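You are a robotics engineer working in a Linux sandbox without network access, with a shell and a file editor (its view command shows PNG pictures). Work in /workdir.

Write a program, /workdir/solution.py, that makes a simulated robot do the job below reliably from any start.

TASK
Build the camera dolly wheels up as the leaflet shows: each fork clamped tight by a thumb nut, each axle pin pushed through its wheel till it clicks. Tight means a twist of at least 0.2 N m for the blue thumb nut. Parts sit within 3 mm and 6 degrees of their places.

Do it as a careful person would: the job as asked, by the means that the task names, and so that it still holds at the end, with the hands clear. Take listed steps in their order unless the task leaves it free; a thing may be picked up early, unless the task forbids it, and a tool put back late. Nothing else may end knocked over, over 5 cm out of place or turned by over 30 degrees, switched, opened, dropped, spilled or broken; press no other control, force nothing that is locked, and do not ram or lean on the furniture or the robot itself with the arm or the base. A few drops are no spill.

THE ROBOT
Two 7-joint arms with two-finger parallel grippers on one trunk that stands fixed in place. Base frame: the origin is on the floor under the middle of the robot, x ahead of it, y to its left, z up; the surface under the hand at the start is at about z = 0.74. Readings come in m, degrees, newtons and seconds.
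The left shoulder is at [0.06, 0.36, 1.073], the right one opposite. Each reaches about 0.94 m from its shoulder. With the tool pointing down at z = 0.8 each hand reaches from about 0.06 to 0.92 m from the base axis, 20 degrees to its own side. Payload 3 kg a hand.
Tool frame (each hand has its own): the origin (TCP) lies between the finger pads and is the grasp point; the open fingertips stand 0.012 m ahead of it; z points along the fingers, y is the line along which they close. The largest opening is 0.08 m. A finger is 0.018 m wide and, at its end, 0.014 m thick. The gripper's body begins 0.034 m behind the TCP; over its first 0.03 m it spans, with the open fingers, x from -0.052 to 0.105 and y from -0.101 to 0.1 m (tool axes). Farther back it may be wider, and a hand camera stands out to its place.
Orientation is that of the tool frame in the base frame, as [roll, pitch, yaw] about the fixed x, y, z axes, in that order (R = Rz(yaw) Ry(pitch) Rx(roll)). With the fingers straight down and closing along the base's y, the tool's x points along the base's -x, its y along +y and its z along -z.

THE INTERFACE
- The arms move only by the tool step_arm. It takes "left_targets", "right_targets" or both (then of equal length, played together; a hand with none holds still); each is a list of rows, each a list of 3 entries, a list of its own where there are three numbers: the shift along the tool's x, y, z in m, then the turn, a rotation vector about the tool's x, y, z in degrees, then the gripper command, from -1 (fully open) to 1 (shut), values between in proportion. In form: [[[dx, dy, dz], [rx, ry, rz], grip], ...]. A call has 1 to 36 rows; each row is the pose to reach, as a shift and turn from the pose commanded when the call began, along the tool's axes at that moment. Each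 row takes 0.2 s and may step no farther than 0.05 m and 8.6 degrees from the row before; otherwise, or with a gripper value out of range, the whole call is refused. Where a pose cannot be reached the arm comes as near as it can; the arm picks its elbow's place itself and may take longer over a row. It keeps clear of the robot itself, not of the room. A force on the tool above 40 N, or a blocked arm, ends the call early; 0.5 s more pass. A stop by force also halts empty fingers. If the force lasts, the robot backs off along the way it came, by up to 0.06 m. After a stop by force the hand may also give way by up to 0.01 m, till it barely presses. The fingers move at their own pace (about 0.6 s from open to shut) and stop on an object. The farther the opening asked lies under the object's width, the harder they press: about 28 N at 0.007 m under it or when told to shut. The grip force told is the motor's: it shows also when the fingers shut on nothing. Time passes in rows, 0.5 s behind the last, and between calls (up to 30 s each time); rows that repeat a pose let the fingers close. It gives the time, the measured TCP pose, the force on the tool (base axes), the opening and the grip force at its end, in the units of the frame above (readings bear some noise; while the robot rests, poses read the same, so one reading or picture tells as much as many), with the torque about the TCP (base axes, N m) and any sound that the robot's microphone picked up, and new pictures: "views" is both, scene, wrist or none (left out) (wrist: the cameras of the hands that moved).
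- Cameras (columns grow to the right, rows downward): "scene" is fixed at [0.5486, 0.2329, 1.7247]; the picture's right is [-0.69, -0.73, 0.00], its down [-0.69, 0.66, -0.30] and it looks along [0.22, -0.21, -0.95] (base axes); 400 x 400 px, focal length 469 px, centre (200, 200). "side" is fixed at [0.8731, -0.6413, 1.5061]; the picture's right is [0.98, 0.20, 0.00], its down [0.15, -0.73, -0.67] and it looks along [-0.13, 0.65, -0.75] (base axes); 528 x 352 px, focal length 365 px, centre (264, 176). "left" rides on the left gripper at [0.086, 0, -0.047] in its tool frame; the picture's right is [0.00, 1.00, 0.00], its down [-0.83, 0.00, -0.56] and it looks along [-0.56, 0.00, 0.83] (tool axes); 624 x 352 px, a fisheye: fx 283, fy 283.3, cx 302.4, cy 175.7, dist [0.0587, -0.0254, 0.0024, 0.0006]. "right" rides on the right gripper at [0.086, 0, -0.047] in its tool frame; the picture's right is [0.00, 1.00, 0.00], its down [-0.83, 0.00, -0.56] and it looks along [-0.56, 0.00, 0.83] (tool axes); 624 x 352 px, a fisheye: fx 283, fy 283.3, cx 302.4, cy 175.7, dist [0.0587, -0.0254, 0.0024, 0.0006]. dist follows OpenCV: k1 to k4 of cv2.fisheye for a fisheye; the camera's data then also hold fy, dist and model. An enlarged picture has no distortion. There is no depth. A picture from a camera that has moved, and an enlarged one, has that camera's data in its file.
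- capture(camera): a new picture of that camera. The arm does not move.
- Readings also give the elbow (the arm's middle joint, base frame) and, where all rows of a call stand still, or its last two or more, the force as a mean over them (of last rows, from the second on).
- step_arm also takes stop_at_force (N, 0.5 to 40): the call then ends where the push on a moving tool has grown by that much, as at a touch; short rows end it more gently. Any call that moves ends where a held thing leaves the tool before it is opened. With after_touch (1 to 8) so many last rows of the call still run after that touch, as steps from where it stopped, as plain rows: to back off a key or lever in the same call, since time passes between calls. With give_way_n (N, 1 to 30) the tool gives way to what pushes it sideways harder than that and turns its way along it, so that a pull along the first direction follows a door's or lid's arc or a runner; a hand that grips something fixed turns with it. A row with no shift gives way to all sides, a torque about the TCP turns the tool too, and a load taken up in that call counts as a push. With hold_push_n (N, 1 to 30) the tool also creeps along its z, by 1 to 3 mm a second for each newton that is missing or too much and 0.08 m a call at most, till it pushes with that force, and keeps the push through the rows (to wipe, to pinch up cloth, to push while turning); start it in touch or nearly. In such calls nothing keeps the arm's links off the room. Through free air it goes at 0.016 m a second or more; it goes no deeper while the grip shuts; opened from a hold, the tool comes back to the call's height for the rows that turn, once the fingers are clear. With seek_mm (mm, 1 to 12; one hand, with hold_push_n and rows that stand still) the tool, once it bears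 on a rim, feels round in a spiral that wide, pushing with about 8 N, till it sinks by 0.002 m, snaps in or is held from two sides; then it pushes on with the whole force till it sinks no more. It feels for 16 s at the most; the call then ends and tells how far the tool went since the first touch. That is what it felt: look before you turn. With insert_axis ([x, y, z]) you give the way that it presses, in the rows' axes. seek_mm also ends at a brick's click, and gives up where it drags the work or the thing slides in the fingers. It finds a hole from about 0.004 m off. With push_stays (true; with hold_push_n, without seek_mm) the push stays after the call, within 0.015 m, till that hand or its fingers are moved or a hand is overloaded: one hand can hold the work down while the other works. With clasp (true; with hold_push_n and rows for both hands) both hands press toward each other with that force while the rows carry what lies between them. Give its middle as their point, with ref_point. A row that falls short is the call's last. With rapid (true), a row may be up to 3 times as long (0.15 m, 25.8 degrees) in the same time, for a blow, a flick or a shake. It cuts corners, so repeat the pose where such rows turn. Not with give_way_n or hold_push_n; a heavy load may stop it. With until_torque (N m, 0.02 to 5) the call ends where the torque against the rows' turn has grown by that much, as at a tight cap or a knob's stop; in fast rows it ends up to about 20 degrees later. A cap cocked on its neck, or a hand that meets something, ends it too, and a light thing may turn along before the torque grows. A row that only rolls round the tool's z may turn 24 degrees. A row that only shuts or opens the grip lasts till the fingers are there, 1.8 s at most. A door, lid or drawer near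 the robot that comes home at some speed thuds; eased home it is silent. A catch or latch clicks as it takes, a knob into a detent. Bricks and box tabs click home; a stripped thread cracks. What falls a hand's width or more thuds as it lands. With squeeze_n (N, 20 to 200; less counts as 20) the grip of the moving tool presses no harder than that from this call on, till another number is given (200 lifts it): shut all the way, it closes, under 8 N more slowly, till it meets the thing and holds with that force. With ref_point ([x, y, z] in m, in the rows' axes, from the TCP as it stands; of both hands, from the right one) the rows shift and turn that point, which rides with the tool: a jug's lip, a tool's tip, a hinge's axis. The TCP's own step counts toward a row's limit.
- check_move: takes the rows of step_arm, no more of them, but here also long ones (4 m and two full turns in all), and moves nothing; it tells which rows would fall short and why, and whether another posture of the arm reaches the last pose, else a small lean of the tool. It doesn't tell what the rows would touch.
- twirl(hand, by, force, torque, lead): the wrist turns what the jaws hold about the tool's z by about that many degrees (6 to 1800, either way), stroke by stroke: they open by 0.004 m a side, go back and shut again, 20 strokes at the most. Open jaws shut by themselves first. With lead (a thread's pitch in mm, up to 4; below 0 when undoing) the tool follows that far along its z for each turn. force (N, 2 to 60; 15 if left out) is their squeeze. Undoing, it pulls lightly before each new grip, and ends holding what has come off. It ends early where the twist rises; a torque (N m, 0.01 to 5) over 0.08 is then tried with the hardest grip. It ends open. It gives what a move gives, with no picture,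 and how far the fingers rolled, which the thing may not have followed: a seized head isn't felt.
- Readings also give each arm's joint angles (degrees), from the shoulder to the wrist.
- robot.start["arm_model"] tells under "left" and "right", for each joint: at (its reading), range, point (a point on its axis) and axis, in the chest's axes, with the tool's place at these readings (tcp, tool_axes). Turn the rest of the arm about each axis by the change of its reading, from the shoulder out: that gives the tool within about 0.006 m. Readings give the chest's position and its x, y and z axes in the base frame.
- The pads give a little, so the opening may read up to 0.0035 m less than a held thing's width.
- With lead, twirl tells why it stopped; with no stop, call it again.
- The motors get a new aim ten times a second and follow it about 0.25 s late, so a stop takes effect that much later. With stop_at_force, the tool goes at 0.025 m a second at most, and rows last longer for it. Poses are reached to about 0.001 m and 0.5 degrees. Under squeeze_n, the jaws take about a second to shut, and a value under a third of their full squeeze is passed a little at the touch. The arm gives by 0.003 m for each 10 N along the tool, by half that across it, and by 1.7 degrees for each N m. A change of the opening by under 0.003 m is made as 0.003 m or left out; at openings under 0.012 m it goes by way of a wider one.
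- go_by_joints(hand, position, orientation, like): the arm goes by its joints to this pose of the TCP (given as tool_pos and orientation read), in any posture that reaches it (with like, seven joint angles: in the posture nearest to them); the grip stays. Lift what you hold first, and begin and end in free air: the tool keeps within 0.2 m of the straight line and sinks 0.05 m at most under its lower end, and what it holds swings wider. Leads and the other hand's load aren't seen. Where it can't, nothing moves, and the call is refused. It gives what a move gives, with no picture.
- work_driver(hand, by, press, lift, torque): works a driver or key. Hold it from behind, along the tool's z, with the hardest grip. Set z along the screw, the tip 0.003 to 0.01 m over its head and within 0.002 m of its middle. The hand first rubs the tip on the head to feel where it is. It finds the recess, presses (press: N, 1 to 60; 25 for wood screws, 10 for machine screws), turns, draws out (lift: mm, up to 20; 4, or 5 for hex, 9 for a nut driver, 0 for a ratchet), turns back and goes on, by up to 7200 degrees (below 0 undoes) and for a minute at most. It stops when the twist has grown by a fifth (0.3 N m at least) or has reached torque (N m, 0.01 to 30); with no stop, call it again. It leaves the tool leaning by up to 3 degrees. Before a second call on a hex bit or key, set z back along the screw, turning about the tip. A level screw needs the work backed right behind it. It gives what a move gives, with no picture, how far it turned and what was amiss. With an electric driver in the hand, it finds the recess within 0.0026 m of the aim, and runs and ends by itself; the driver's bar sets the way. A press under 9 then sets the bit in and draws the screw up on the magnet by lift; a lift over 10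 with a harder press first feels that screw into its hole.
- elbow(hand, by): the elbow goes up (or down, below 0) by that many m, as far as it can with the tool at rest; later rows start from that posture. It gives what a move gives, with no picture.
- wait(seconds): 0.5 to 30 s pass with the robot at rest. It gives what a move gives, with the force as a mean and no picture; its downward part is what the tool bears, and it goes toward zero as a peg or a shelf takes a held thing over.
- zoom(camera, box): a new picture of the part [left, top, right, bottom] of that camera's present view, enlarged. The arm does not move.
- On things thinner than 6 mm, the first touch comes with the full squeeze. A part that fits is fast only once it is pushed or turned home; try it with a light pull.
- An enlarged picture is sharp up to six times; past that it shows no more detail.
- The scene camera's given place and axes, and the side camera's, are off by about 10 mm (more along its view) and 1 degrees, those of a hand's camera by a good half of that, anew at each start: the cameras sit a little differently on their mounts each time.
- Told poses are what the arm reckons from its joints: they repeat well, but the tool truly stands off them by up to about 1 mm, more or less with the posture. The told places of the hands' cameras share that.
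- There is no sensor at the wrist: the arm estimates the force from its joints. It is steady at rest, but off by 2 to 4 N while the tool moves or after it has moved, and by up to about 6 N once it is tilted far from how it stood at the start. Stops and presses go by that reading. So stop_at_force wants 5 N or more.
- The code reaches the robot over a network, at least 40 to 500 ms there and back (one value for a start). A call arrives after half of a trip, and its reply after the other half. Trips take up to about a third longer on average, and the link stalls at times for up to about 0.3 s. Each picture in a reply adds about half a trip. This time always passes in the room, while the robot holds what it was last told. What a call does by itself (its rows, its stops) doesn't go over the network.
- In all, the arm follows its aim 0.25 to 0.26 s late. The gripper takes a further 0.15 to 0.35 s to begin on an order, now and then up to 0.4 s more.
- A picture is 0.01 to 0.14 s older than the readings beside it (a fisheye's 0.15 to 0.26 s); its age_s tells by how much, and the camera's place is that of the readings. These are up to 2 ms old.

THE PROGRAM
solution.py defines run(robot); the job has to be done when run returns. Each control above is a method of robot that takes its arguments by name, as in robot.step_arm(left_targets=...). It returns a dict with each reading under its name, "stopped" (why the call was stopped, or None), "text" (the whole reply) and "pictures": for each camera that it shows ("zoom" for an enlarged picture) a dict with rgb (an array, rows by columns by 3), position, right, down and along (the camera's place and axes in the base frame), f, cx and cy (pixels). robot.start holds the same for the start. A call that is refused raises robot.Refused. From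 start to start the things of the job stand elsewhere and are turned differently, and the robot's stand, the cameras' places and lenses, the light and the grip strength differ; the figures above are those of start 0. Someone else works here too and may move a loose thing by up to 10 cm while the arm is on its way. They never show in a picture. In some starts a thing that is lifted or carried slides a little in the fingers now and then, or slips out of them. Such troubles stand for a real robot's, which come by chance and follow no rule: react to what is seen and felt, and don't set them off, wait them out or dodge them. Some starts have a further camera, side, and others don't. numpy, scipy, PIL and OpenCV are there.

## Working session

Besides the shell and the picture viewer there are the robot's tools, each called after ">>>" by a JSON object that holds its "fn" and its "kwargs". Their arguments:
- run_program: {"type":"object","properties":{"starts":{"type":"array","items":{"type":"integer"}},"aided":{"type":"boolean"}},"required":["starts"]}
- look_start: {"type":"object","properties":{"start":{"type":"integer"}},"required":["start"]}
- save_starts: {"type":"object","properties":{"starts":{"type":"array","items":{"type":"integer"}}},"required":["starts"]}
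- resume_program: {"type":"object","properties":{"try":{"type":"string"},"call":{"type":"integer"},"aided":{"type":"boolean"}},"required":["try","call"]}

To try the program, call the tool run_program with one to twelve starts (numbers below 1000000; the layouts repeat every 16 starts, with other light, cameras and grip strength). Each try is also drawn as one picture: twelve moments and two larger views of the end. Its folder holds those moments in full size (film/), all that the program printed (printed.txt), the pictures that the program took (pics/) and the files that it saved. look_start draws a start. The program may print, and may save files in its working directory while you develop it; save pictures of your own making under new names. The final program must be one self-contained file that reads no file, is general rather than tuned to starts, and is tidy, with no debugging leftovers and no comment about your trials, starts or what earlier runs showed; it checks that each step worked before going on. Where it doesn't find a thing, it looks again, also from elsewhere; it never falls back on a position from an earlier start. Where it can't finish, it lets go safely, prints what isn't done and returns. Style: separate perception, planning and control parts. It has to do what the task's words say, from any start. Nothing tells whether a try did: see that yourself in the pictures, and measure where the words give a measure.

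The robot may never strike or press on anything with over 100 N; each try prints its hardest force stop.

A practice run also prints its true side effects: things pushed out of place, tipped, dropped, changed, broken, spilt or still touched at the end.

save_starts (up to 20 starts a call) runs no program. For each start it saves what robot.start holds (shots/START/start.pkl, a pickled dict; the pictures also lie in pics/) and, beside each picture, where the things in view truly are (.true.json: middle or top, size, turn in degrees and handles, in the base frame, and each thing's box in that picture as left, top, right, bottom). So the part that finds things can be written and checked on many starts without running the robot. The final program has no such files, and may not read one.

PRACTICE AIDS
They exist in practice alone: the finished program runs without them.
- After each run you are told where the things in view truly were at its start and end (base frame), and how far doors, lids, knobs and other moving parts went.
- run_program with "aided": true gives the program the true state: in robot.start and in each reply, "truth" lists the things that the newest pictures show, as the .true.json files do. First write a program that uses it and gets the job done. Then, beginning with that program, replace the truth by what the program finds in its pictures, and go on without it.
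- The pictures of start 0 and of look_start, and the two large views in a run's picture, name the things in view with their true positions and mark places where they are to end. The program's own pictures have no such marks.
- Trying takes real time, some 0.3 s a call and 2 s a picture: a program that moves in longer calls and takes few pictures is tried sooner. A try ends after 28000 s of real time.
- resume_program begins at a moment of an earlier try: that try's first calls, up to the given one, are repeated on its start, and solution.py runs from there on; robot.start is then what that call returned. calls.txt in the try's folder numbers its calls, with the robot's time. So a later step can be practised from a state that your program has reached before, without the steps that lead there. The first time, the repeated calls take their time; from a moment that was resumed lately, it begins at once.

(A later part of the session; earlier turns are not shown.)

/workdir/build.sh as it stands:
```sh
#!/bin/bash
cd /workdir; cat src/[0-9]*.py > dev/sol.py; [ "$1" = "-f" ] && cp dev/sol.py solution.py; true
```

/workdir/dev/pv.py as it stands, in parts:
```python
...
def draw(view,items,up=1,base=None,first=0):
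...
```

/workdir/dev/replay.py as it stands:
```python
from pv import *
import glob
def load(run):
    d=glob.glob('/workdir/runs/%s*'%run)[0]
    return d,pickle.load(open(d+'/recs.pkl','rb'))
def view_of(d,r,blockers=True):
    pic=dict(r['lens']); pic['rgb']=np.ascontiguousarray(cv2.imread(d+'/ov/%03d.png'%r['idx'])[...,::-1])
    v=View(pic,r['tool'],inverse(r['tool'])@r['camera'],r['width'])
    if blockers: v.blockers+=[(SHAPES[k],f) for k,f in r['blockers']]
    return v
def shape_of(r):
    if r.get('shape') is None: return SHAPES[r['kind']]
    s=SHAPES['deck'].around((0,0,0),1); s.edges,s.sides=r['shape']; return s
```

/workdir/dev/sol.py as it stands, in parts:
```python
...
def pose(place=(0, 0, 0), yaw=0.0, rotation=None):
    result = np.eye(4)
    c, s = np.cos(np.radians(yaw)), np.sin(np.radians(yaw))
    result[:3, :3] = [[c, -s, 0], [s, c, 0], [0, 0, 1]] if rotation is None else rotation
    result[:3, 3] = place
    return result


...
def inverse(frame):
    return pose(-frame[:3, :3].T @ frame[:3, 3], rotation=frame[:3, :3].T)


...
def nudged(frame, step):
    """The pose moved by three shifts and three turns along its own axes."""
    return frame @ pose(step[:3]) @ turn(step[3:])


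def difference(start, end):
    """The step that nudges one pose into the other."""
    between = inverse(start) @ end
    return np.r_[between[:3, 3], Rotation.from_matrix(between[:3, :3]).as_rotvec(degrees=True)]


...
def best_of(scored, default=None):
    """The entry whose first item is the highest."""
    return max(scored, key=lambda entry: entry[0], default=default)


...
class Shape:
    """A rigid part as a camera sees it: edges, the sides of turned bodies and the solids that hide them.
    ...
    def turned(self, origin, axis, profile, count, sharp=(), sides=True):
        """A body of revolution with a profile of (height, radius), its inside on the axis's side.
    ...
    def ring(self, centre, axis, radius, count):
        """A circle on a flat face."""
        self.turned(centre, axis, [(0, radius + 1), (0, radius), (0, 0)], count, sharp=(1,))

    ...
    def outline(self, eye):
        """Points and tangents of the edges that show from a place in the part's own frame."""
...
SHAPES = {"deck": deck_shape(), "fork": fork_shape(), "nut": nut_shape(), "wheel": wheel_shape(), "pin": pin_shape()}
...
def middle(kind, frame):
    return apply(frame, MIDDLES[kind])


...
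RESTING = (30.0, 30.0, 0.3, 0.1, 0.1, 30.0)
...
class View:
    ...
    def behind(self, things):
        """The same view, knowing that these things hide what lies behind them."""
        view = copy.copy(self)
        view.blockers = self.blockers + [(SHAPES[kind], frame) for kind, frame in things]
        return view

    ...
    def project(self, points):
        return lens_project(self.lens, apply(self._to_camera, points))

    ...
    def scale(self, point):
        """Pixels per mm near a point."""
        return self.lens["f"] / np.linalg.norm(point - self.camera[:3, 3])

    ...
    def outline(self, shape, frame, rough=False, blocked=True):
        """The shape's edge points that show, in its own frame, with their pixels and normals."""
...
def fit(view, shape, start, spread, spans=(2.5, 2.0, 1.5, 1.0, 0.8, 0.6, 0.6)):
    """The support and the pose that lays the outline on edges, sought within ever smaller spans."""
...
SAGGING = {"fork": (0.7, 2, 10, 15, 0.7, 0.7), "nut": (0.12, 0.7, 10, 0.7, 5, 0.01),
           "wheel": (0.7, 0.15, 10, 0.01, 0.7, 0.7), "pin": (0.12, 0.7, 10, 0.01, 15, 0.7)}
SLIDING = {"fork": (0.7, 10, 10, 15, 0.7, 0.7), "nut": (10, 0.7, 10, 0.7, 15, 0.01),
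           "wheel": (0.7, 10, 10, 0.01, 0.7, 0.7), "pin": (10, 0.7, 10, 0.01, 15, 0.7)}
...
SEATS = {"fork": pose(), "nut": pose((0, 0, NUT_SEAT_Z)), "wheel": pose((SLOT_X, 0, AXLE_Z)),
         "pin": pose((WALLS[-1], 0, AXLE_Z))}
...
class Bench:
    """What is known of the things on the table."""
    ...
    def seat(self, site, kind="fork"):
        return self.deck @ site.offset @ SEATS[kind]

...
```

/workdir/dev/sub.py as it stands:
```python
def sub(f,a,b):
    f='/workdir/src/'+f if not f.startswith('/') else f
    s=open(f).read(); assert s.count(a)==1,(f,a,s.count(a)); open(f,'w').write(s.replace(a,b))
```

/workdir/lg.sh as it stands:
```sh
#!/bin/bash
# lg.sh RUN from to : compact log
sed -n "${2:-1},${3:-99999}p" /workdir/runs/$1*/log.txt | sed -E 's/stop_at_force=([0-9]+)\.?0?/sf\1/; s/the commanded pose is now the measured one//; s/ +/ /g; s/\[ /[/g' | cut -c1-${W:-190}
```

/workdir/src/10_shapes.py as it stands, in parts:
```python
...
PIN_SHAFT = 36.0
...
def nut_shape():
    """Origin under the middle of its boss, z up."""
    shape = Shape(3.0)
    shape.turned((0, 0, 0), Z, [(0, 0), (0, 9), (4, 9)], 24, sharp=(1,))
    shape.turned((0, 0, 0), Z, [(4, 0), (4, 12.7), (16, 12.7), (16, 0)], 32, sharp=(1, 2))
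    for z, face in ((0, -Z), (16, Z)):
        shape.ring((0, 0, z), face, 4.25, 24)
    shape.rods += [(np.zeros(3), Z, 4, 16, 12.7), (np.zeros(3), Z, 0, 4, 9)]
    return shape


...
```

View /workdir/m1.png

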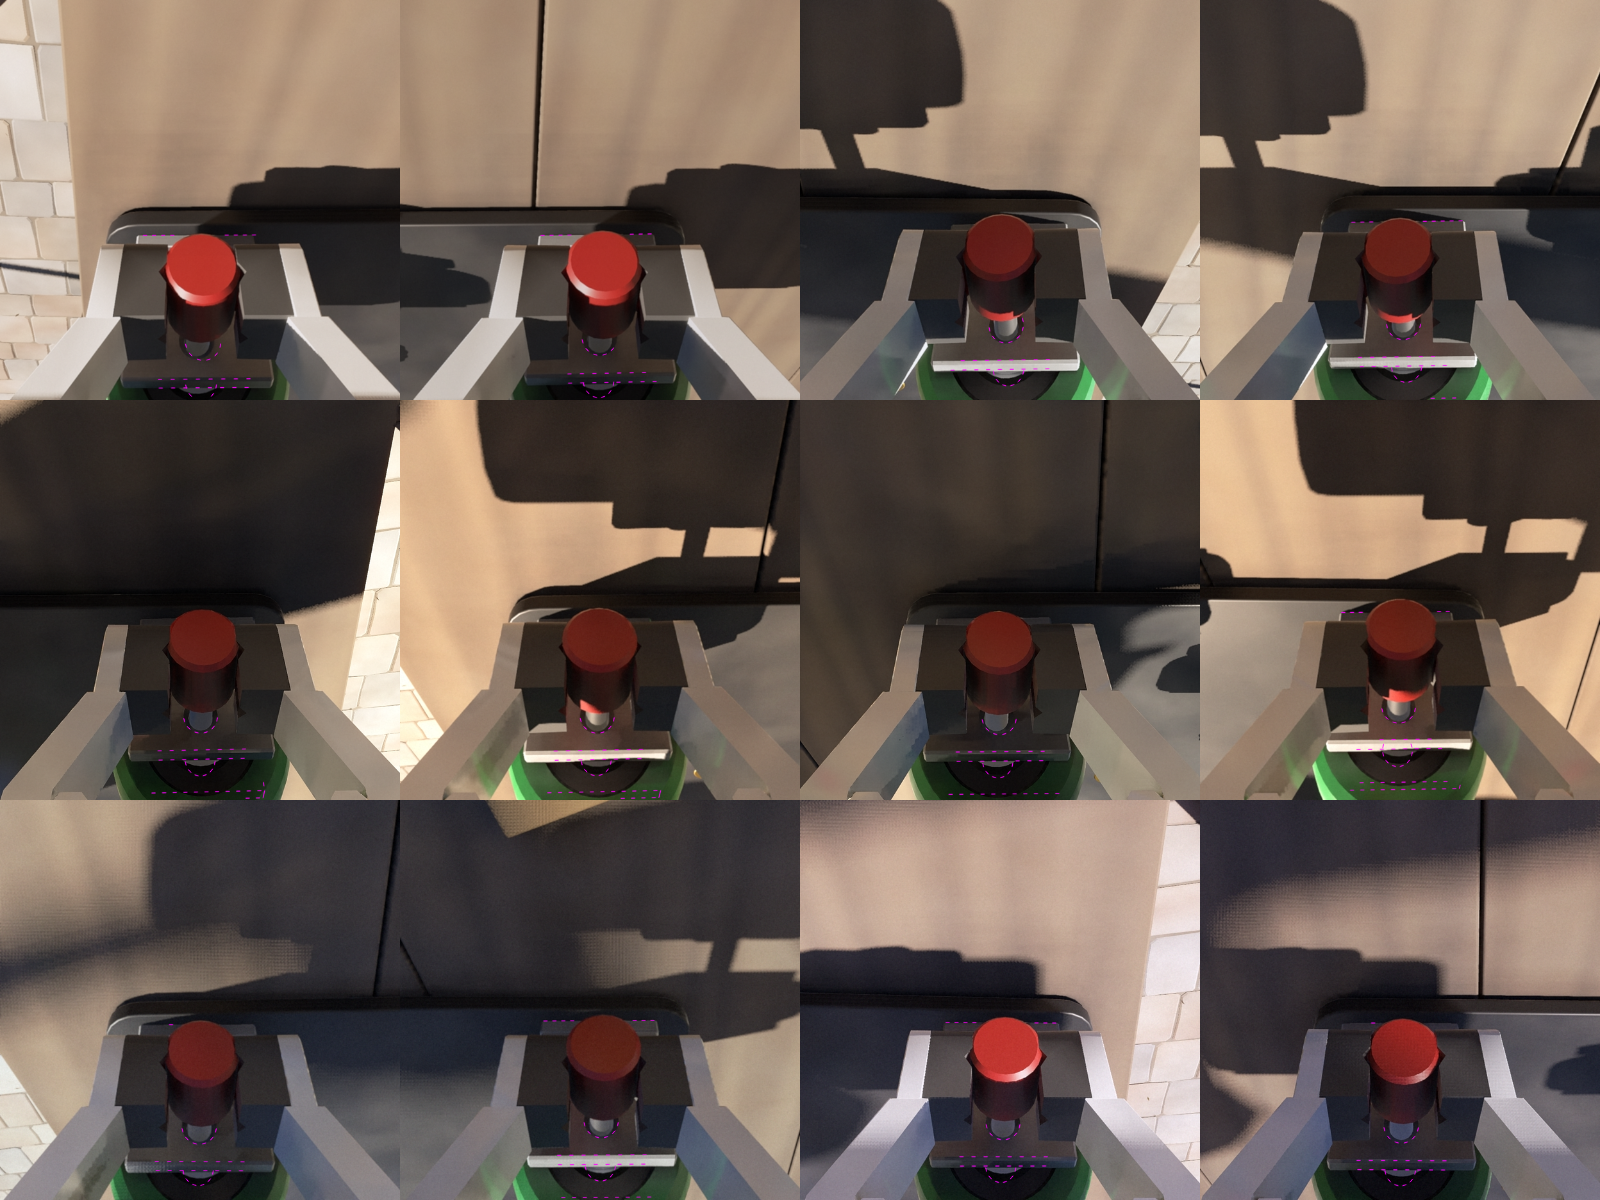

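```bash
cd /workdir/dev && cat > t_pd.py <<'EOF'
from replay import *
import sol as S
ims=[]
for run in ('017_start32','017_start35','017_start36','017_start45'):
    d,recs=load(run)
    st=pickle.load(open(sorted(glob.glob(d+'/states/*.pkl'),key=lambda p:int(p.split('/')[-1][:-4]))[-1],'rb'))
    for r in recs:
        if r['name']=='along_its_way' and r['kind']=='wheel' and r['args'][2]==24:
            v=view_of(d,r); seat=r['args'][0]@inverse(SEATS['wheel'])
            site=min(Bench().sites,key=lambda s:np.linalg.norm((st['deck']@s.offset)[:3,3]-seat[:3,3]))
            deck=seat@inverse(site.offset); ax=-site.offset[:3,0]
            v=v.behind([('wheel',r['args'][0]),('fork',seat)])
            alls=[fit(v,SHAPES['deck'],deck@pose(w*ax),np.r_[5.7,.7,.7,.1,.1,3],(1.5,1.2,.8,.6,.6)) for w in range(0,25,2)]
            res=best_of(alls)
            print(run[-2:],r['idx'],len(v.outline(SHAPES['deck'],deck)[0]),' '.join('%.2f@%.1f'%(s,difference(deck,f)[:3]@ax) for s,f in alls))
            ims.append(cv2.resize(draw(v,[(SHAPES['deck'],res[1])]),(400,400)))
cv2.imwrite('../m1.png',np.vstack([np.hstack(ims[i:i+4]) for i in (0,4)])[...,::-1])
EOF
python t_pd.py; cd ..; grep -h -A7 "== place_pin" runs/017_start32/log.txt | head -5;  W=170 ./lg.sh 017_start32 | awk '/place_pin/{c++} c==1' | head -40
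```

```text
32 70 28 0.66@-0.2 0.43@1.8 0.24@3.4 0.26@5.6 0.46@8.6 0.31@9.6 0.00@12.0 0.00@14.0 0.00@15.7 0.00@17.8 0.00@19.9 0.00@22.3 0.00@24.3
32 75 27 0.80@0.0 0.53@1.6 0.07@3.8 0.05@5.8 0.64@8.1 0.62@9.3 0.00@12.1 0.00@14.6 0.00@16.3 0.00@18.1 0.00@19.8 0.00@22.2 0.00@24.3
32 80 27 0.42@0.2 0.36@1.6 0.14@3.7 0.27@6.6 0.18@7.7 0.00@9.5 0.00@11.7 0.00@14.1 0.00@15.8 0.00@17.8 0.00@20.1 0.00@22.4 0.00@23.9
32 85 27 0.61@0.1 0.55@2.3 0.16@3.9 0.06@6.4 0.00@8.7 0.23@9.7 0.00@12.0 0.00@13.7 0.00@15.5 0.00@17.6 0.00@20.6 0.00@22.4 0.00@23.7
35 76 28 0.62@-0.3 0.51@1.3 0.12@3.8 0.13@5.8 0.64@7.6 0.00@8.9 0.00@12.0 0.00@14.0 0.00@15.4 0.00@17.9 0.00@19.8 0.00@22.0 0.00@24.2
35 81 27 0.40@-0.3 0.35@2.2 0.13@4.0 0.09@5.7 0.00@7.8 0.00@10.0 0.00@12.1 0.00@14.4 0.00@15.8 0.00@18.2 0.00@20.8 0.00@22.8 0.00@23.3
35 86 28 0.45@0.0 0.45@2.0 0.17@3.7 0.21@5.9 0.55@7.6 0.00@9.6 0.00@12.4 0.00@14.2 0.00@16.0 0.00@18.1 0.00@20.3 0.00@22.2 0.00@24.2
35 91 25 0.42@0.1 0.32@1.2 0.07@3.8 0.00@6.4 0.00@7.6 0.00@9.0 0.00@12.0 0.00@14.1 0.00@16.0 0.00@18.1 0.00@20.2 0.00@21.9 0.00@23.7
36 83 28 0.23@-0.8 0.43@1.1 0.09@4.0 0.20@6.6 0.25@7.1 0.18@10.2 0.00@12.1 0.00@14.1 0.00@16.0 0.00@18.1 0.00@20.1 0.00@21.8 0.00@24.1
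36 88 28 0.26@-0.1 0.36@1.5 0.08@3.7 0.05@5.7 0.51@7.5 0.00@9.5 0.00@12.0 0.00@13.9 0.00@15.8 0.00@17.9 0.00@20.3 0.00@21.7 0.00@24.2
36 93 28 0.38@-0.0 0.46@1.3 0.14@3.6 0.10@6.2 0.47@7.5 0.17@9.9 0.00@12.1 0.00@14.3 0.00@15.8 0.00@18.2 0.00@19.9 0.00@21.8 0.00@24.0
36 98 28 0.70@0.9 0.45@1.9 0.06@3.3 0.04@6.0 0.49@9.3 0.41@10.4 0.00@11.6 0.00@13.6 0.00@16.5 0.00@18.1 0.00@20.1 0.00@22.3 0.00@24.4
45 67 28 0.64@0.1 0.56@2.2 0.27@3.6 0.22@6.6 0.54@8.5 0.00@9.7 0.00@12.0 0.00@13.8 0.00@16.0 0.00@18.3 0.00@19.6 0.00@21.9 0.00@24.4
45 72 27 0.43@0.2 0.36@1.8 0.20@3.8 0.00@6.3 0.21@8.0 0.00@9.3 0.00@12.8 0.00@13.9 0.00@16.2 0.00@17.8 0.00@20.0 0.00@22.5 0.00@23.8
45 77 28 0.34@0.0 0.60@2.0 0.31@3.2 0.03@5.9 0.61@9.3 0.61@9.3 0.00@12.1 0.00@13.8 0.00@16.9 0.00@18.3 0.00@20.0 0.00@21.9 0.00@24.4
45 82 27 0.71@-0.4 0.55@1.4 0.16@4.0 0.09@5.9 0.00@8.0 0.00@9.1 0.00@11.8 0.00@14.0 0.00@15.2 0.00@17.8 0.00@20.0 0.00@21.2 0.00@24.1
1080.2 #494 == place_pin left near left
1080.2 #494 == bring left near left
1083.6 #495     l 14  [594.3  37.4 833.2] hd-83/0 F [ 0.8  0.5 -1.1] Tz 0.04 w14.7/21 j7 -30.9  
1083.6 #496 held_pose p69 pin 0.85 [-1.6  0.5 -1.  -0.  -0.1 -0.2] at [595.1  26.8 825.7] 96.7 col1
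1083.6 #496 relocate p69 fork 0.87 [-0.8  0.4  0.  -0.   0.  -0.9] at [598.9  -7.  748. ] 95.5 
1080.2 #494 == place_pin left near left
1080.2 #494 == bring left near left
1083.6 #495 l 14 [594.3 37.4 833.2] hd-83/0 F [0.8 0.5 -1.1] Tz 0.04 w14.7/21 j7 -30.9 
1083.6 #496 held_pose p69 pin 0.85 [-1.6 0.5 -1. -0. -0.1 -0.2] at [595.1 26.8 825.7] 96.7 col1
1083.6 #496 relocate p69 fork 0.87 [-0.8 0.4 0. -0. 0. -0.9] at [598.9 -7. 748. ] 95.5 
1085.9 #497 l 7 [587.6 119.4 786.9] hd-85/0 F [-0.2 0.6 0.3] Tz 0.25 w14.7/20 j7 -34.8 
1086.9 #498 l 2 [588.2 111.9 788.1] hd-84/1 F [0.4 1.8 -0.6] Tz 0.13 w14.7/22 j7 -34.2 
1089.2 #499 l 8 sf15 [590. 87.8 786.8] hd-84/1 F [-2.4 4.3 0. ] Tz -0.07 w14.7/21 j7 -33.1 
1089.2 #499 == pin_depth left near left
1089.2 #500 along_its_way p70 wheel 0.00 [-15.8 0.1 -0. 0. -0. 0. ]
1089.2 #500 -> pin_depth 21.437258315412237
1091.4 #501 l 2 [590. 87.8 786.8] hd-84/0 F [-0.2 0.9 -0.5] Tz 0.0 w24.8/0 j7 -33.0 
1092.8 #502 l 4 [590.3 87.4 827.7] hd-84/0 F [-0.4 -0.4 -0.5] Tz -0.19 w24.8/0 j7 -35.3 
1092.8 #502 == finish_pin left near left
1096.0 #503 l 13 [610.4 28.6 842.3] hd-175/0 F [-0.8 0.5 0.2] Tz -0.1 w24.8/0 j7 -115.5 
1096.0 #504 relocate p71 fork 0.78 [-0.3 -0.8 -0. -0. 0. 0.1] at [599.6 -7.2 748. ] 95.6 
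1096.0 #504 along_its_way p71 pin 0.73 [15.7 -0.3 -0.5 -0. 0.2 -0.1]
1096.0 #504 == squeeze_pin left near left 15.7
1098.7 #505 l 2 squeeze_n=200 [610.4 28.7 842.3] hd-174/0 F [-0.8 0.4 0.3] Tz -0.11 w80.0/0 j7 -115.4 
1100.0 #506 l 3 [592.4 64.7 821.3] hd-174/0 F [0.3 0.4 -0.3] Tz -0.04 w80.0/0 j7 -114.8 
1102.2 #507 l 8 sf8 [592. 63.8 796. ] hd-174/1 F [0.4 0.9 -0.8] Tz -0.01 w80.0/0 j7 -114.1 
1109.4 #508 l 9 [592.5 61.7 796.3] hd-174/0 F [-3.6 12.8 4.8] Tz -0.24 w47.3/21 j7 -113.9 heard: snap
1110.4 #509 l 2 [592.6 61.6 796.3] hd-175/0 F [-3.2 12.4 4.9] Tz -0.24 w47.3/21 j7 -113.9 
1112.4 #510 l 2 [592.5 61.6 796.4] hd-175/0 F [1.8 1.3 -0.7] Tz -0.11 w57.5/0 j7 -114.0 
1113.8 #511 l 4 [593.4 56.7 836. ] hd-175/0 F [0.6 -0.1 -0.3] Tz -0.11 w57.5/0 j7 -115.5 
1114.8 #512 l 2 [611.5 29. 843. ] hd-174/0 F [0.2 0. 0.2] Tz -0.11 w57.5/0 j7 -115.7 
1114.8 #513 relocate p72 fork 0.73 [5.2 1.1 0. -0. -0. -1.1] at [598. -2.1 748. ] 94.5 
1114.8 #513 along_its_way p72 pin 0.84 [-0.2 0.3 0. -0. 0. 0. ]
1114.8 #513 ==== advance [4, 3, 3, 3] deck [661.7 -47.2] 94.5
1114.8 #513 == mount left pin [809.1 245.1 755.5] far left
1120.4 #514 l 16 [805.9 252.5 823. ] hd-66/0 F [0.8 1.2 0.3] Tz 0.02 w28.5/0 j7 -45.1 
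1120.4 #515 relocate p73 pin 0.91 [2.1 -0.5 -0.1 -0. -0. 0.2] at [808.7 247.2 755.4] 114.8 col1
1121.8 #516 l 2 [804.5 255.4 789.5] hd-65/0 F [1. 0.2 -0.4] Tz -0.09 w28.5/0 j7 -45.0 
1124.0 #517 l 8 sf8 [805. 255.2 762.7] hd-65/0 F [0.8 -0.2 0.2] Tz -0.14 w28.5/0 j7 -44.7 
1125.4 #518 l 2 [805. 255.1 762.5] hd-65/0 F [0.6 0.1 0.4] Tz -0.12 w14.7/21 j7 -44.7 
1126.8 #519 l 4 [805.5 255.6 794.7] hd-65/0 F [0.5 0.6 -0.5] Tz -0.13 w14.7/21 j7 -44.9 
```

```bash
cd /workdir/dev && cat > t_nut.py <<'EOF'
from replay import *
import sol as S
data=[];pins=[];ims=[]
for run in ('017_start32','017_start35','017_start36','017_start45'):
    d,recs=load(run)
    for r in recs:
        if r['name']=='held_pose' and r['kind']=='nut': data.append((view_of(d,r),r['args'][0]))
for v,f in data[::3]:
    a=fit(v,SHAPES['nut'],f,SAGGING['nut'])[1]; c=v.project(middle('nut',a)).astype(int); h=int(22*v.scale(a[:3,3]))
    im=draw(v,[(SHAPES['nut'],a)]); k=im.shape[0]/v.rgb.shape[0]; c=(c*k).astype(int); h=int(h*k)
    im=cv2.copyMakeBorder(im,h,h,h,h,0); ims.append(cv2.resize(im[c[1]:c[1]+2*h,c[0]:c[0]+2*h],(500,500),interpolation=cv2.INTER_CUBIC))
cv2.imwrite('../m1.png',np.vstack([np.hstack(ims[i:i+3]) for i in (0,3)])[...,::-1])
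def nut(R,top,hole,boss=9,low=4):
    shape = Shape(3.0)
    shape.turned((0, 0, 0), Z, [(0, 0), (0, boss), (low, boss)], 24, sharp=(1,))
    shape.turned((0, 0, 0), Z, [(low, 0), (low, R), (top, R), (top, 0)], 32, sharp=(1, 2))
    for z, face in ((0, -Z), (top, Z)): shape.ring((0, 0, z), face, hole, 24)
    shape.rods += [(np.zeros(3), Z, low, top, R), (np.zeros(3), Z, 0, low, boss)]
    return shape
for R,top,hole in itertools.product((12.7,12.5,12.3,12.1),(16,15.6),(4.25,4.1)):
    sh=nut(R,top,hole); res=[(fit(v,sh,f,SLIDING['nut']),fit(v,sh,f,SAGGING['nut']),f) for v,f in data]
    D=np.array([difference(f,a[1]) for a,b,f in res]); E=np.array([difference(f,b[1]) for a,b,f in res])
    print(R,top,hole,'free %.2f'%np.mean([a[0] for a,b,f in res]),D.mean(0)[[0,2,4]],D.std(0)[[0,2]],'sag %.2f'%np.mean([b[0] for a,b,f in res]),E.mean(0)[2].round(2),'maxgain %.2f'%max(a[0]-b[0] for a,b,f in res))
EOF
python t_nut.py
```

```text
12.7 16 4.25 free 0.78 [ 1.99 -1.18 -0.66] [0.95 1.07] sag 0.71 -0.2 maxgain 0.17
12.7 16 4.1 free 0.77 [ 1.92 -1.1  -0.99] [0.95 1.09] sag 0.71 -0.16 maxgain 0.16
12.7 15.6 4.25 free 0.78 [ 0.76 -0.19 -0.13] [0.93 1.06] sag 0.76 0.2 maxgain 0.06
12.7 15.6 4.1 free 0.77 [ 0.65 -0.1  -0.45] [0.93 1.06] sag 0.76 0.23 maxgain 0.05
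12.5 16 4.25 free 0.77 [ 1.84 -1.03 -1.04] [0.95 1.04] sag 0.72 -0.13 maxgain 0.12
12.5 16 4.1 free 0.77 [ 1.77 -0.95 -1.36] [0.91 1.05] sag 0.72 -0.1 maxgain 0.14
12.5 15.6 4.25 free 0.77 [ 0.62 -0.06 -0.54] [0.91 1.03] sag 0.76 0.26 maxgain 0.07
12.5 15.6 4.1 free 0.77 [ 0.52  0.04 -0.84] [0.9  1.04] sag 0.76 0.3 maxgain 0.07
12.3 16 4.25 free 0.73 [ 1.53 -0.8  -1.41] [1.   1.05] sag 0.71 -0.06 maxgain 0.09
12.3 16 4.1 free 0.74 [ 1.4  -0.69 -1.68] [0.94 1.04] sag 0.72 -0.03 maxgain 0.10
12.3 15.6 4.25 free 0.75 [ 0.42  0.12 -0.98] [0.93 1.02] sag 0.74 0.33 maxgain 0.13
12.3 15.6 4.1 free 0.76 [ 0.28  0.23 -1.2 ] [0.9  1.03] sag 0.75 0.37 maxgain 0.11
12.1 16 4.25 free 0.69 [ 1.   -0.45 -1.71] [1.09 1.08] sag 0.68 0.02 maxgain 0.05
12.1 16 4.1 free 0.71 [ 0.78 -0.32 -1.87] [1.08 1.1 ] sag 0.69 0.04 maxgain 0.07
12.1 15.6 4.25 free 0.71 [ 0.11  0.35 -1.4 ] [0.95 0.99] sag 0.70 0.41 maxgain 0.16
12.1 15.6 4.1 free 0.73 [-0.06  0.47 -1.53] [0.92 1.01] sag 0.71 0.44 maxgain 0.14
```

View /workdir/m1.png

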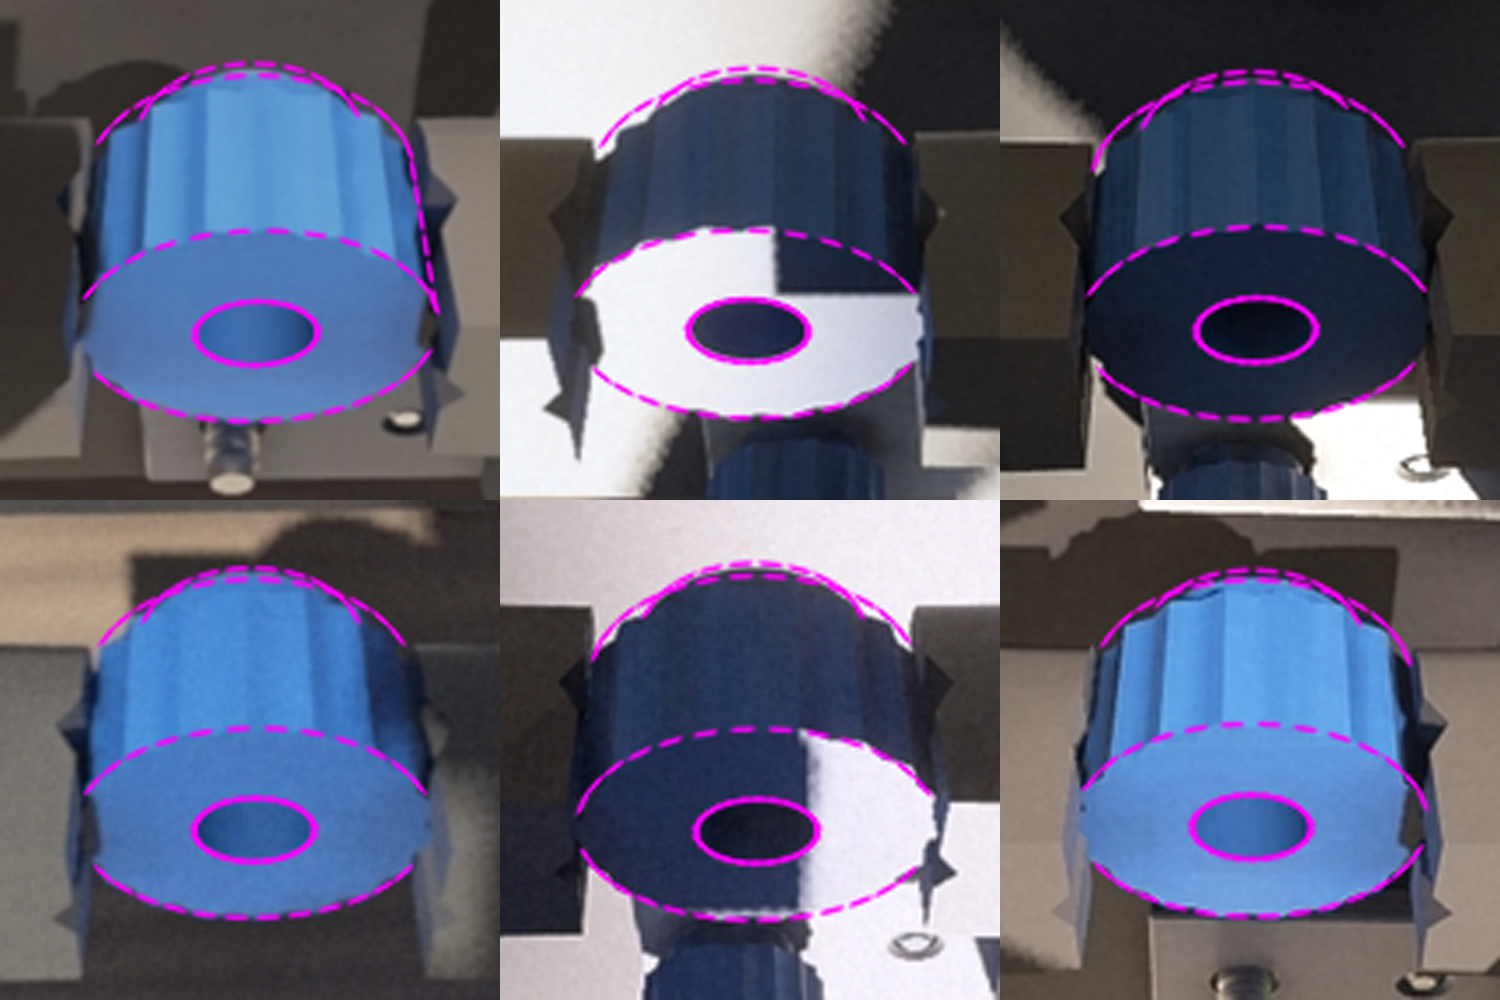

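```bash
cd /workdir/dev && python - <<'EOF'
s=open('t_nut.py').read()
s=s[:s.index('for R,top,hole')]+'''
loose=[];seated=[]
for run in ('017_start32','017_start35','017_start36','017_start45'):
    d,recs=load(run)
    for r in recs:
        if r['name']=='relocate' and r['kind']=='nut' and len(r['args'])==2 and r['result'][0]>.5: loose.append((view_of(d,r),r['result'][1]))
        if r['name']=='along_its_way' and r['kind']=='nut' and r['result'][0]>.5: seated.append((view_of(d,r),nudged(r['args'][0],r['result'][1])))
for R,boss,low in itertools.product((12.7,12.5),(9,8.3,7.6),(4,4.5,5,5.5)):
    sh=nut(R,16,4.2,boss,low); res=[(fit(v,sh,f,SLIDING['nut']),fit(v,sh,f,SAGGING['nut']),f) for v,f in data]
    D=np.array([difference(f,a[1]) for a,b,f in res]); E=np.array([difference(f,b[1]) for a,b,f in res])
    print(R,boss,low,'free %.2f'%np.mean([a[0] for a,b,f in res]),D.mean(0)[[0,2,4]],D.std(0)[[0,2]],'sag %.2f'%np.mean([b[0] for a,b,f in res]),E.mean(0)[2].round(2),'maxgain %.2f'%max(a[0]-b[0] for a,b,f in res),
      'loose %.2f'%np.mean([fit(v,sh,f,RESTING)[0] for v,f in loose]),'seated %.2f'%np.mean([fit(v,sh,f,(.7,.7,5,1,1,1))[0] for v,f in seated]))
'''
open('t_nut.py','w').write(s)
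EOF
python t_nut.py
```

```text
12.7 9 4 free 0.78 [ 1.95 -1.14 -0.77] [0.95 1.07] sag 0.71 -0.19 maxgain 0.16 loose 0.82 seated 0.78
12.7 9 4.5 free 0.78 [ 1.81 -1.07 -0.75] [0.9  1.06] sag 0.72 -0.19 maxgain 0.12 loose 0.85 seated 0.81
12.7 9 5 free 0.76 [ 1.45 -0.89 -0.64] [0.98 1.13] sag 0.73 -0.19 maxgain 0.07 loose 0.86 seated 0.83
12.7 9 5.5 free 0.71 [ 1.34 -0.84 -0.61] [1.16 1.26] sag 0.70 -0.19 maxgain 0.04 loose 0.85 seated 0.83
12.7 8.3 4 free 0.77 [-0.19 -0.12  0.17] [0.87 1.05] sag 0.76 -0.2 maxgain 0.07 loose 0.82 seated 0.78
12.7 8.3 4.5 free 0.77 [-0.12 -0.16  0.16] [0.91 1.04] sag 0.76 -0.2 maxgain 0.06 loose 0.86 seated 0.82
12.7 8.3 5 free 0.78 [-0.26 -0.09  0.2 ] [0.86 1.04] sag 0.77 -0.2 maxgain 0.11 loose 0.89 seated 0.83
12.7 8.3 5.5 free 0.76 [-0.42 -0.    0.19] [0.89 1.05] sag 0.74 -0.2 maxgain 0.15 loose 0.88 seated 0.82
12.7 7.6 4 free 0.72 [-0.38 -0.04  0.27] [1.67 1.55] sag 0.71 -0.22 maxgain 0.08 loose 0.82 seated 0.78
12.7 7.6 4.5 free 0.73 [-1.23  0.38  0.65] [1.21 1.31] sag 0.71 -0.22 maxgain 0.07 loose 0.86 seated 0.82
12.7 7.6 5 free 0.74 [-1.66  0.57  0.91] [0.97 1.11] sag 0.71 -0.22 maxgain 0.07 loose 0.89 seated 0.85
12.7 7.6 5.5 free 0.76 [-2.14  0.8   1.08] [0.85 1.03] sag 0.68 -0.22 maxgain 0.18 loose 0.89 seated 0.84
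12.5 9 4 free 0.77 [ 1.8  -1.   -1.14] [0.93 1.04] sag 0.72 -0.13 maxgain 0.13 loose 0.82 seated 0.75
12.5 9 4.5 free 0.76 [ 1.59 -0.89 -1.1 ] [0.9  1.05] sag 0.73 -0.13 maxgain 0.09 loose 0.84 seated 0.78
12.5 9 5 free 0.73 [ 0.93 -0.58 -0.86] [1.07 1.19] sag 0.72 -0.13 maxgain 0.06 loose 0.83 seated 0.79
12.5 9 5.5 free 0.68 [ 0.86 -0.54 -0.82] [1.5  1.42] sag 0.68 -0.13 maxgain 0.05 loose 0.81 seated 0.77
12.5 8.3 4 free 0.77 [-0.28 -0.01 -0.23] [0.9  1.06] sag 0.76 -0.14 maxgain 0.10 loose 0.82 seated 0.75
12.5 8.3 4.5 free 0.77 [-0.25 -0.03 -0.22] [0.9  1.04] sag 0.76 -0.14 maxgain 0.12 loose 0.85 seated 0.78
12.5 8.3 5 free 0.78 [-0.44  0.07 -0.19] [0.86 1.04] sag 0.76 -0.14 maxgain 0.15 loose 0.86 seated 0.77
12.5 8.3 5.5 free 0.75 [-0.66  0.18 -0.18] [0.89 1.07] sag 0.72 -0.14 maxgain 0.17 loose 0.82 seated 0.75
12.5 7.6 4 free 0.73 [-0.91  0.28  0.08] [1.39 1.4 ] sag 0.71 -0.15 maxgain 0.08 loose 0.82 seated 0.75
12.5 7.6 4.5 free 0.75 [-1.81  0.71  0.49] [0.97 1.15] sag 0.71 -0.15 maxgain 0.09 loose 0.85 seated 0.79
12.5 7.6 5 free 0.76 [-2.05  0.82  0.63] [0.84 1.03] sag 0.70 -0.15 maxgain 0.13 loose 0.86 seated 0.80
12.5 7.6 5.5 free 0.76 [-2.34  0.96  0.68] [0.83 1.02] sag 0.66 -0.16 maxgain 0.23 loose 0.84 seated 0.76
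```

```bash
cd /workdir/dev && python - <<'EOF'
from sub import sub
sub('10_shapes.py','''    shape.turned((0, 0, 0), Z, [(0, 0), (0, 9), (4, 9)], 24, sharp=(1,))
    shape.turned((0, 0, 0), Z, [(4, 0), (4, 12.7), (16, 12.7), (16, 0)], 32, sharp=(1, 2))
    for z, face in ((0, -Z), (16, Z)):
        shape.ring((0, 0, z), face, 4.25, 24)
    shape.rods += [(np.zeros(3), Z, 4, 16, 12.7), (np.zeros(3), Z, 0, 4, 9)]
''','''    shape.turned((0, 0, 0), Z, [(0, 0), (0, 8.4), (5, 8.4)], 24, sharp=(1,))
    shape.turned((0, 0, 0), Z, [(5, 0), (5, 12.7), (16, 12.7), (16, 0)], 32, sharp=(1, 2))
    for z, face in ((0, -Z), (16, Z)):
        shape.ring((0, 0, z), face, 4.2, 24)
    shape.rods += [(np.zeros(3), Z, 5, 16, 12.7), (np.zeros(3), Z, 0, 5, 8.4)]
''')
EOF
cd .. && ./build.sh && cd dev && cat > t_pin.py <<'EOF'
from replay import *
data=[];loose=[];seated=[];ims=[]
for run in ('017_start32','017_start35','017_start36','017_start45'):
    d,recs=load(run)
    for r in recs:
        if r['kind']!='pin': continue
        if r['name']=='held_pose': data.append((view_of(d,r),r['args'][0]))
        if r['name']=='relocate' and len(r['args'])==2 and r['result'][0]>.5: loose.append((view_of(d,r),r['result'][1]))
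        if r['name']=='along_its_way' and r['result'][0]>.5: seated.append((view_of(d,r),nudged(r['args'][0],r['result'][1])))
def pin(R,L,c):
    shape = Shape(2.5)
    head = [(0, 0), (0, R-c), (c, R), (L - c, R), (L, R-c), (L, 0)]
    shape.turned((0, 0, 0), X, head, 24, sharp=(1,))
    shape.turned((0, 0, 0), X, [(-PIN_SHAFT, 0), (-PIN_SHAFT, 1), (5.5 - PIN_SHAFT, 3), (0, 3)], 8)
    shape.rods.append((np.zeros(3), X, 0, L, R))
    return shape
for R,L,c in itertools.product((8,7.85,7.7),(18,17.7),(1,1.3)):
    sh=pin(R,L,c); res=[(fit(v,sh,f,SLIDING['pin']),fit(v,sh,f,SAGGING['pin']),f) for v,f in data]
    D=np.array([difference(f,a[1]) for a,b,f in res]); E=np.array([difference(f,b[1]) for a,b,f in res])
    print(R,L,c,'free %.2f'%np.mean([a[0] for a,b,f in res]),D.mean(0)[[0,2,4]],D.std(0)[[0,2]],'sag %.2f'%np.mean([b[0] for a,b,f in res]),E.mean(0)[[2,4]].round(2),'maxgain %.2f'%max(a[0]-b[0] for a,b,f in res),
      'loose %.2f'%np.mean([fit(v,sh,f,RESTING)[0] for v,f in loose]),'seated %.2f'%np.mean([fit(v,sh,f,(5,.7,.7,1,1,1))[0] for v,f in seated]))
EOF
python t_pin.py
```

```text
8 18 1 free 0.86 [-1.66 -1.31  0.66] [0.53 0.42] sag 0.83 [-0.41 -0.5 ] maxgain 0.10 loose 0.91 seated 0.85
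8 18 1.3 free 0.87 [-0.43 -0.63  0.27] [0.49 0.42] sag 0.87 [-0.4  -0.06] maxgain 0.04 loose 0.90 seated 0.85
8 17.7 1 free 0.85 [-0.92 -0.98  0.55] [0.51 0.42] sag 0.85 [-0.48 -0.08] maxgain 0.11 loose 0.91 seated 0.85
8 17.7 1.3 free 0.87 [ 0.25 -0.32  0.18] [0.53 0.42] sag 0.86 [-0.48  0.24] maxgain 0.04 loose 0.88 seated 0.84
7.85 18 1 free 0.86 [-0.52 -0.65  0.23] [0.51 0.42] sag 0.86 [-0.37 -0.15] maxgain 0.05 loose 0.91 seated 0.86
7.85 18 1.3 free 0.86 [ 0.66  0.02 -0.15] [0.54 0.43] sag 0.85 [-0.34  0.14] maxgain 0.04 loose 0.88 seated 0.85
7.85 17.7 1 free 0.86 [ 0.15 -0.34  0.14] [0.53 0.42] sag 0.85 [-0.44  0.16] maxgain 0.04 loose 0.90 seated 0.85
7.85 17.7 1.3 free 0.86 [ 1.38  0.34 -0.24] [0.52 0.43] sag 0.82 [-0.39  0.42] maxgain 0.09 loose 0.84 seated 0.83
7.7 18 1 free 0.85 [ 0.58  0.01 -0.2 ] [0.55 0.44] sag 0.84 [-0.3   0.05] maxgain 0.03 loose 0.88 seated 0.84
7.7 18 1.3 free 0.85 [ 1.78  0.68 -0.57] [0.54 0.43] sag 0.79 [-0.18  0.46] maxgain 0.19 loose 0.82 seated 0.81
7.7 17.7 1 free 0.85 [ 1.32  0.35 -0.28] [0.55 0.44] sag 0.81 [-0.32  0.5 ] maxgain 0.13 loose 0.85 seated 0.83
7.7 17.7 1.3 free 0.84 [ 2.49  1.   -0.66] [0.51 0.42] sag 0.74 [-0.24  0.08] maxgain 0.22 loose 0.79 seated 0.79
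```

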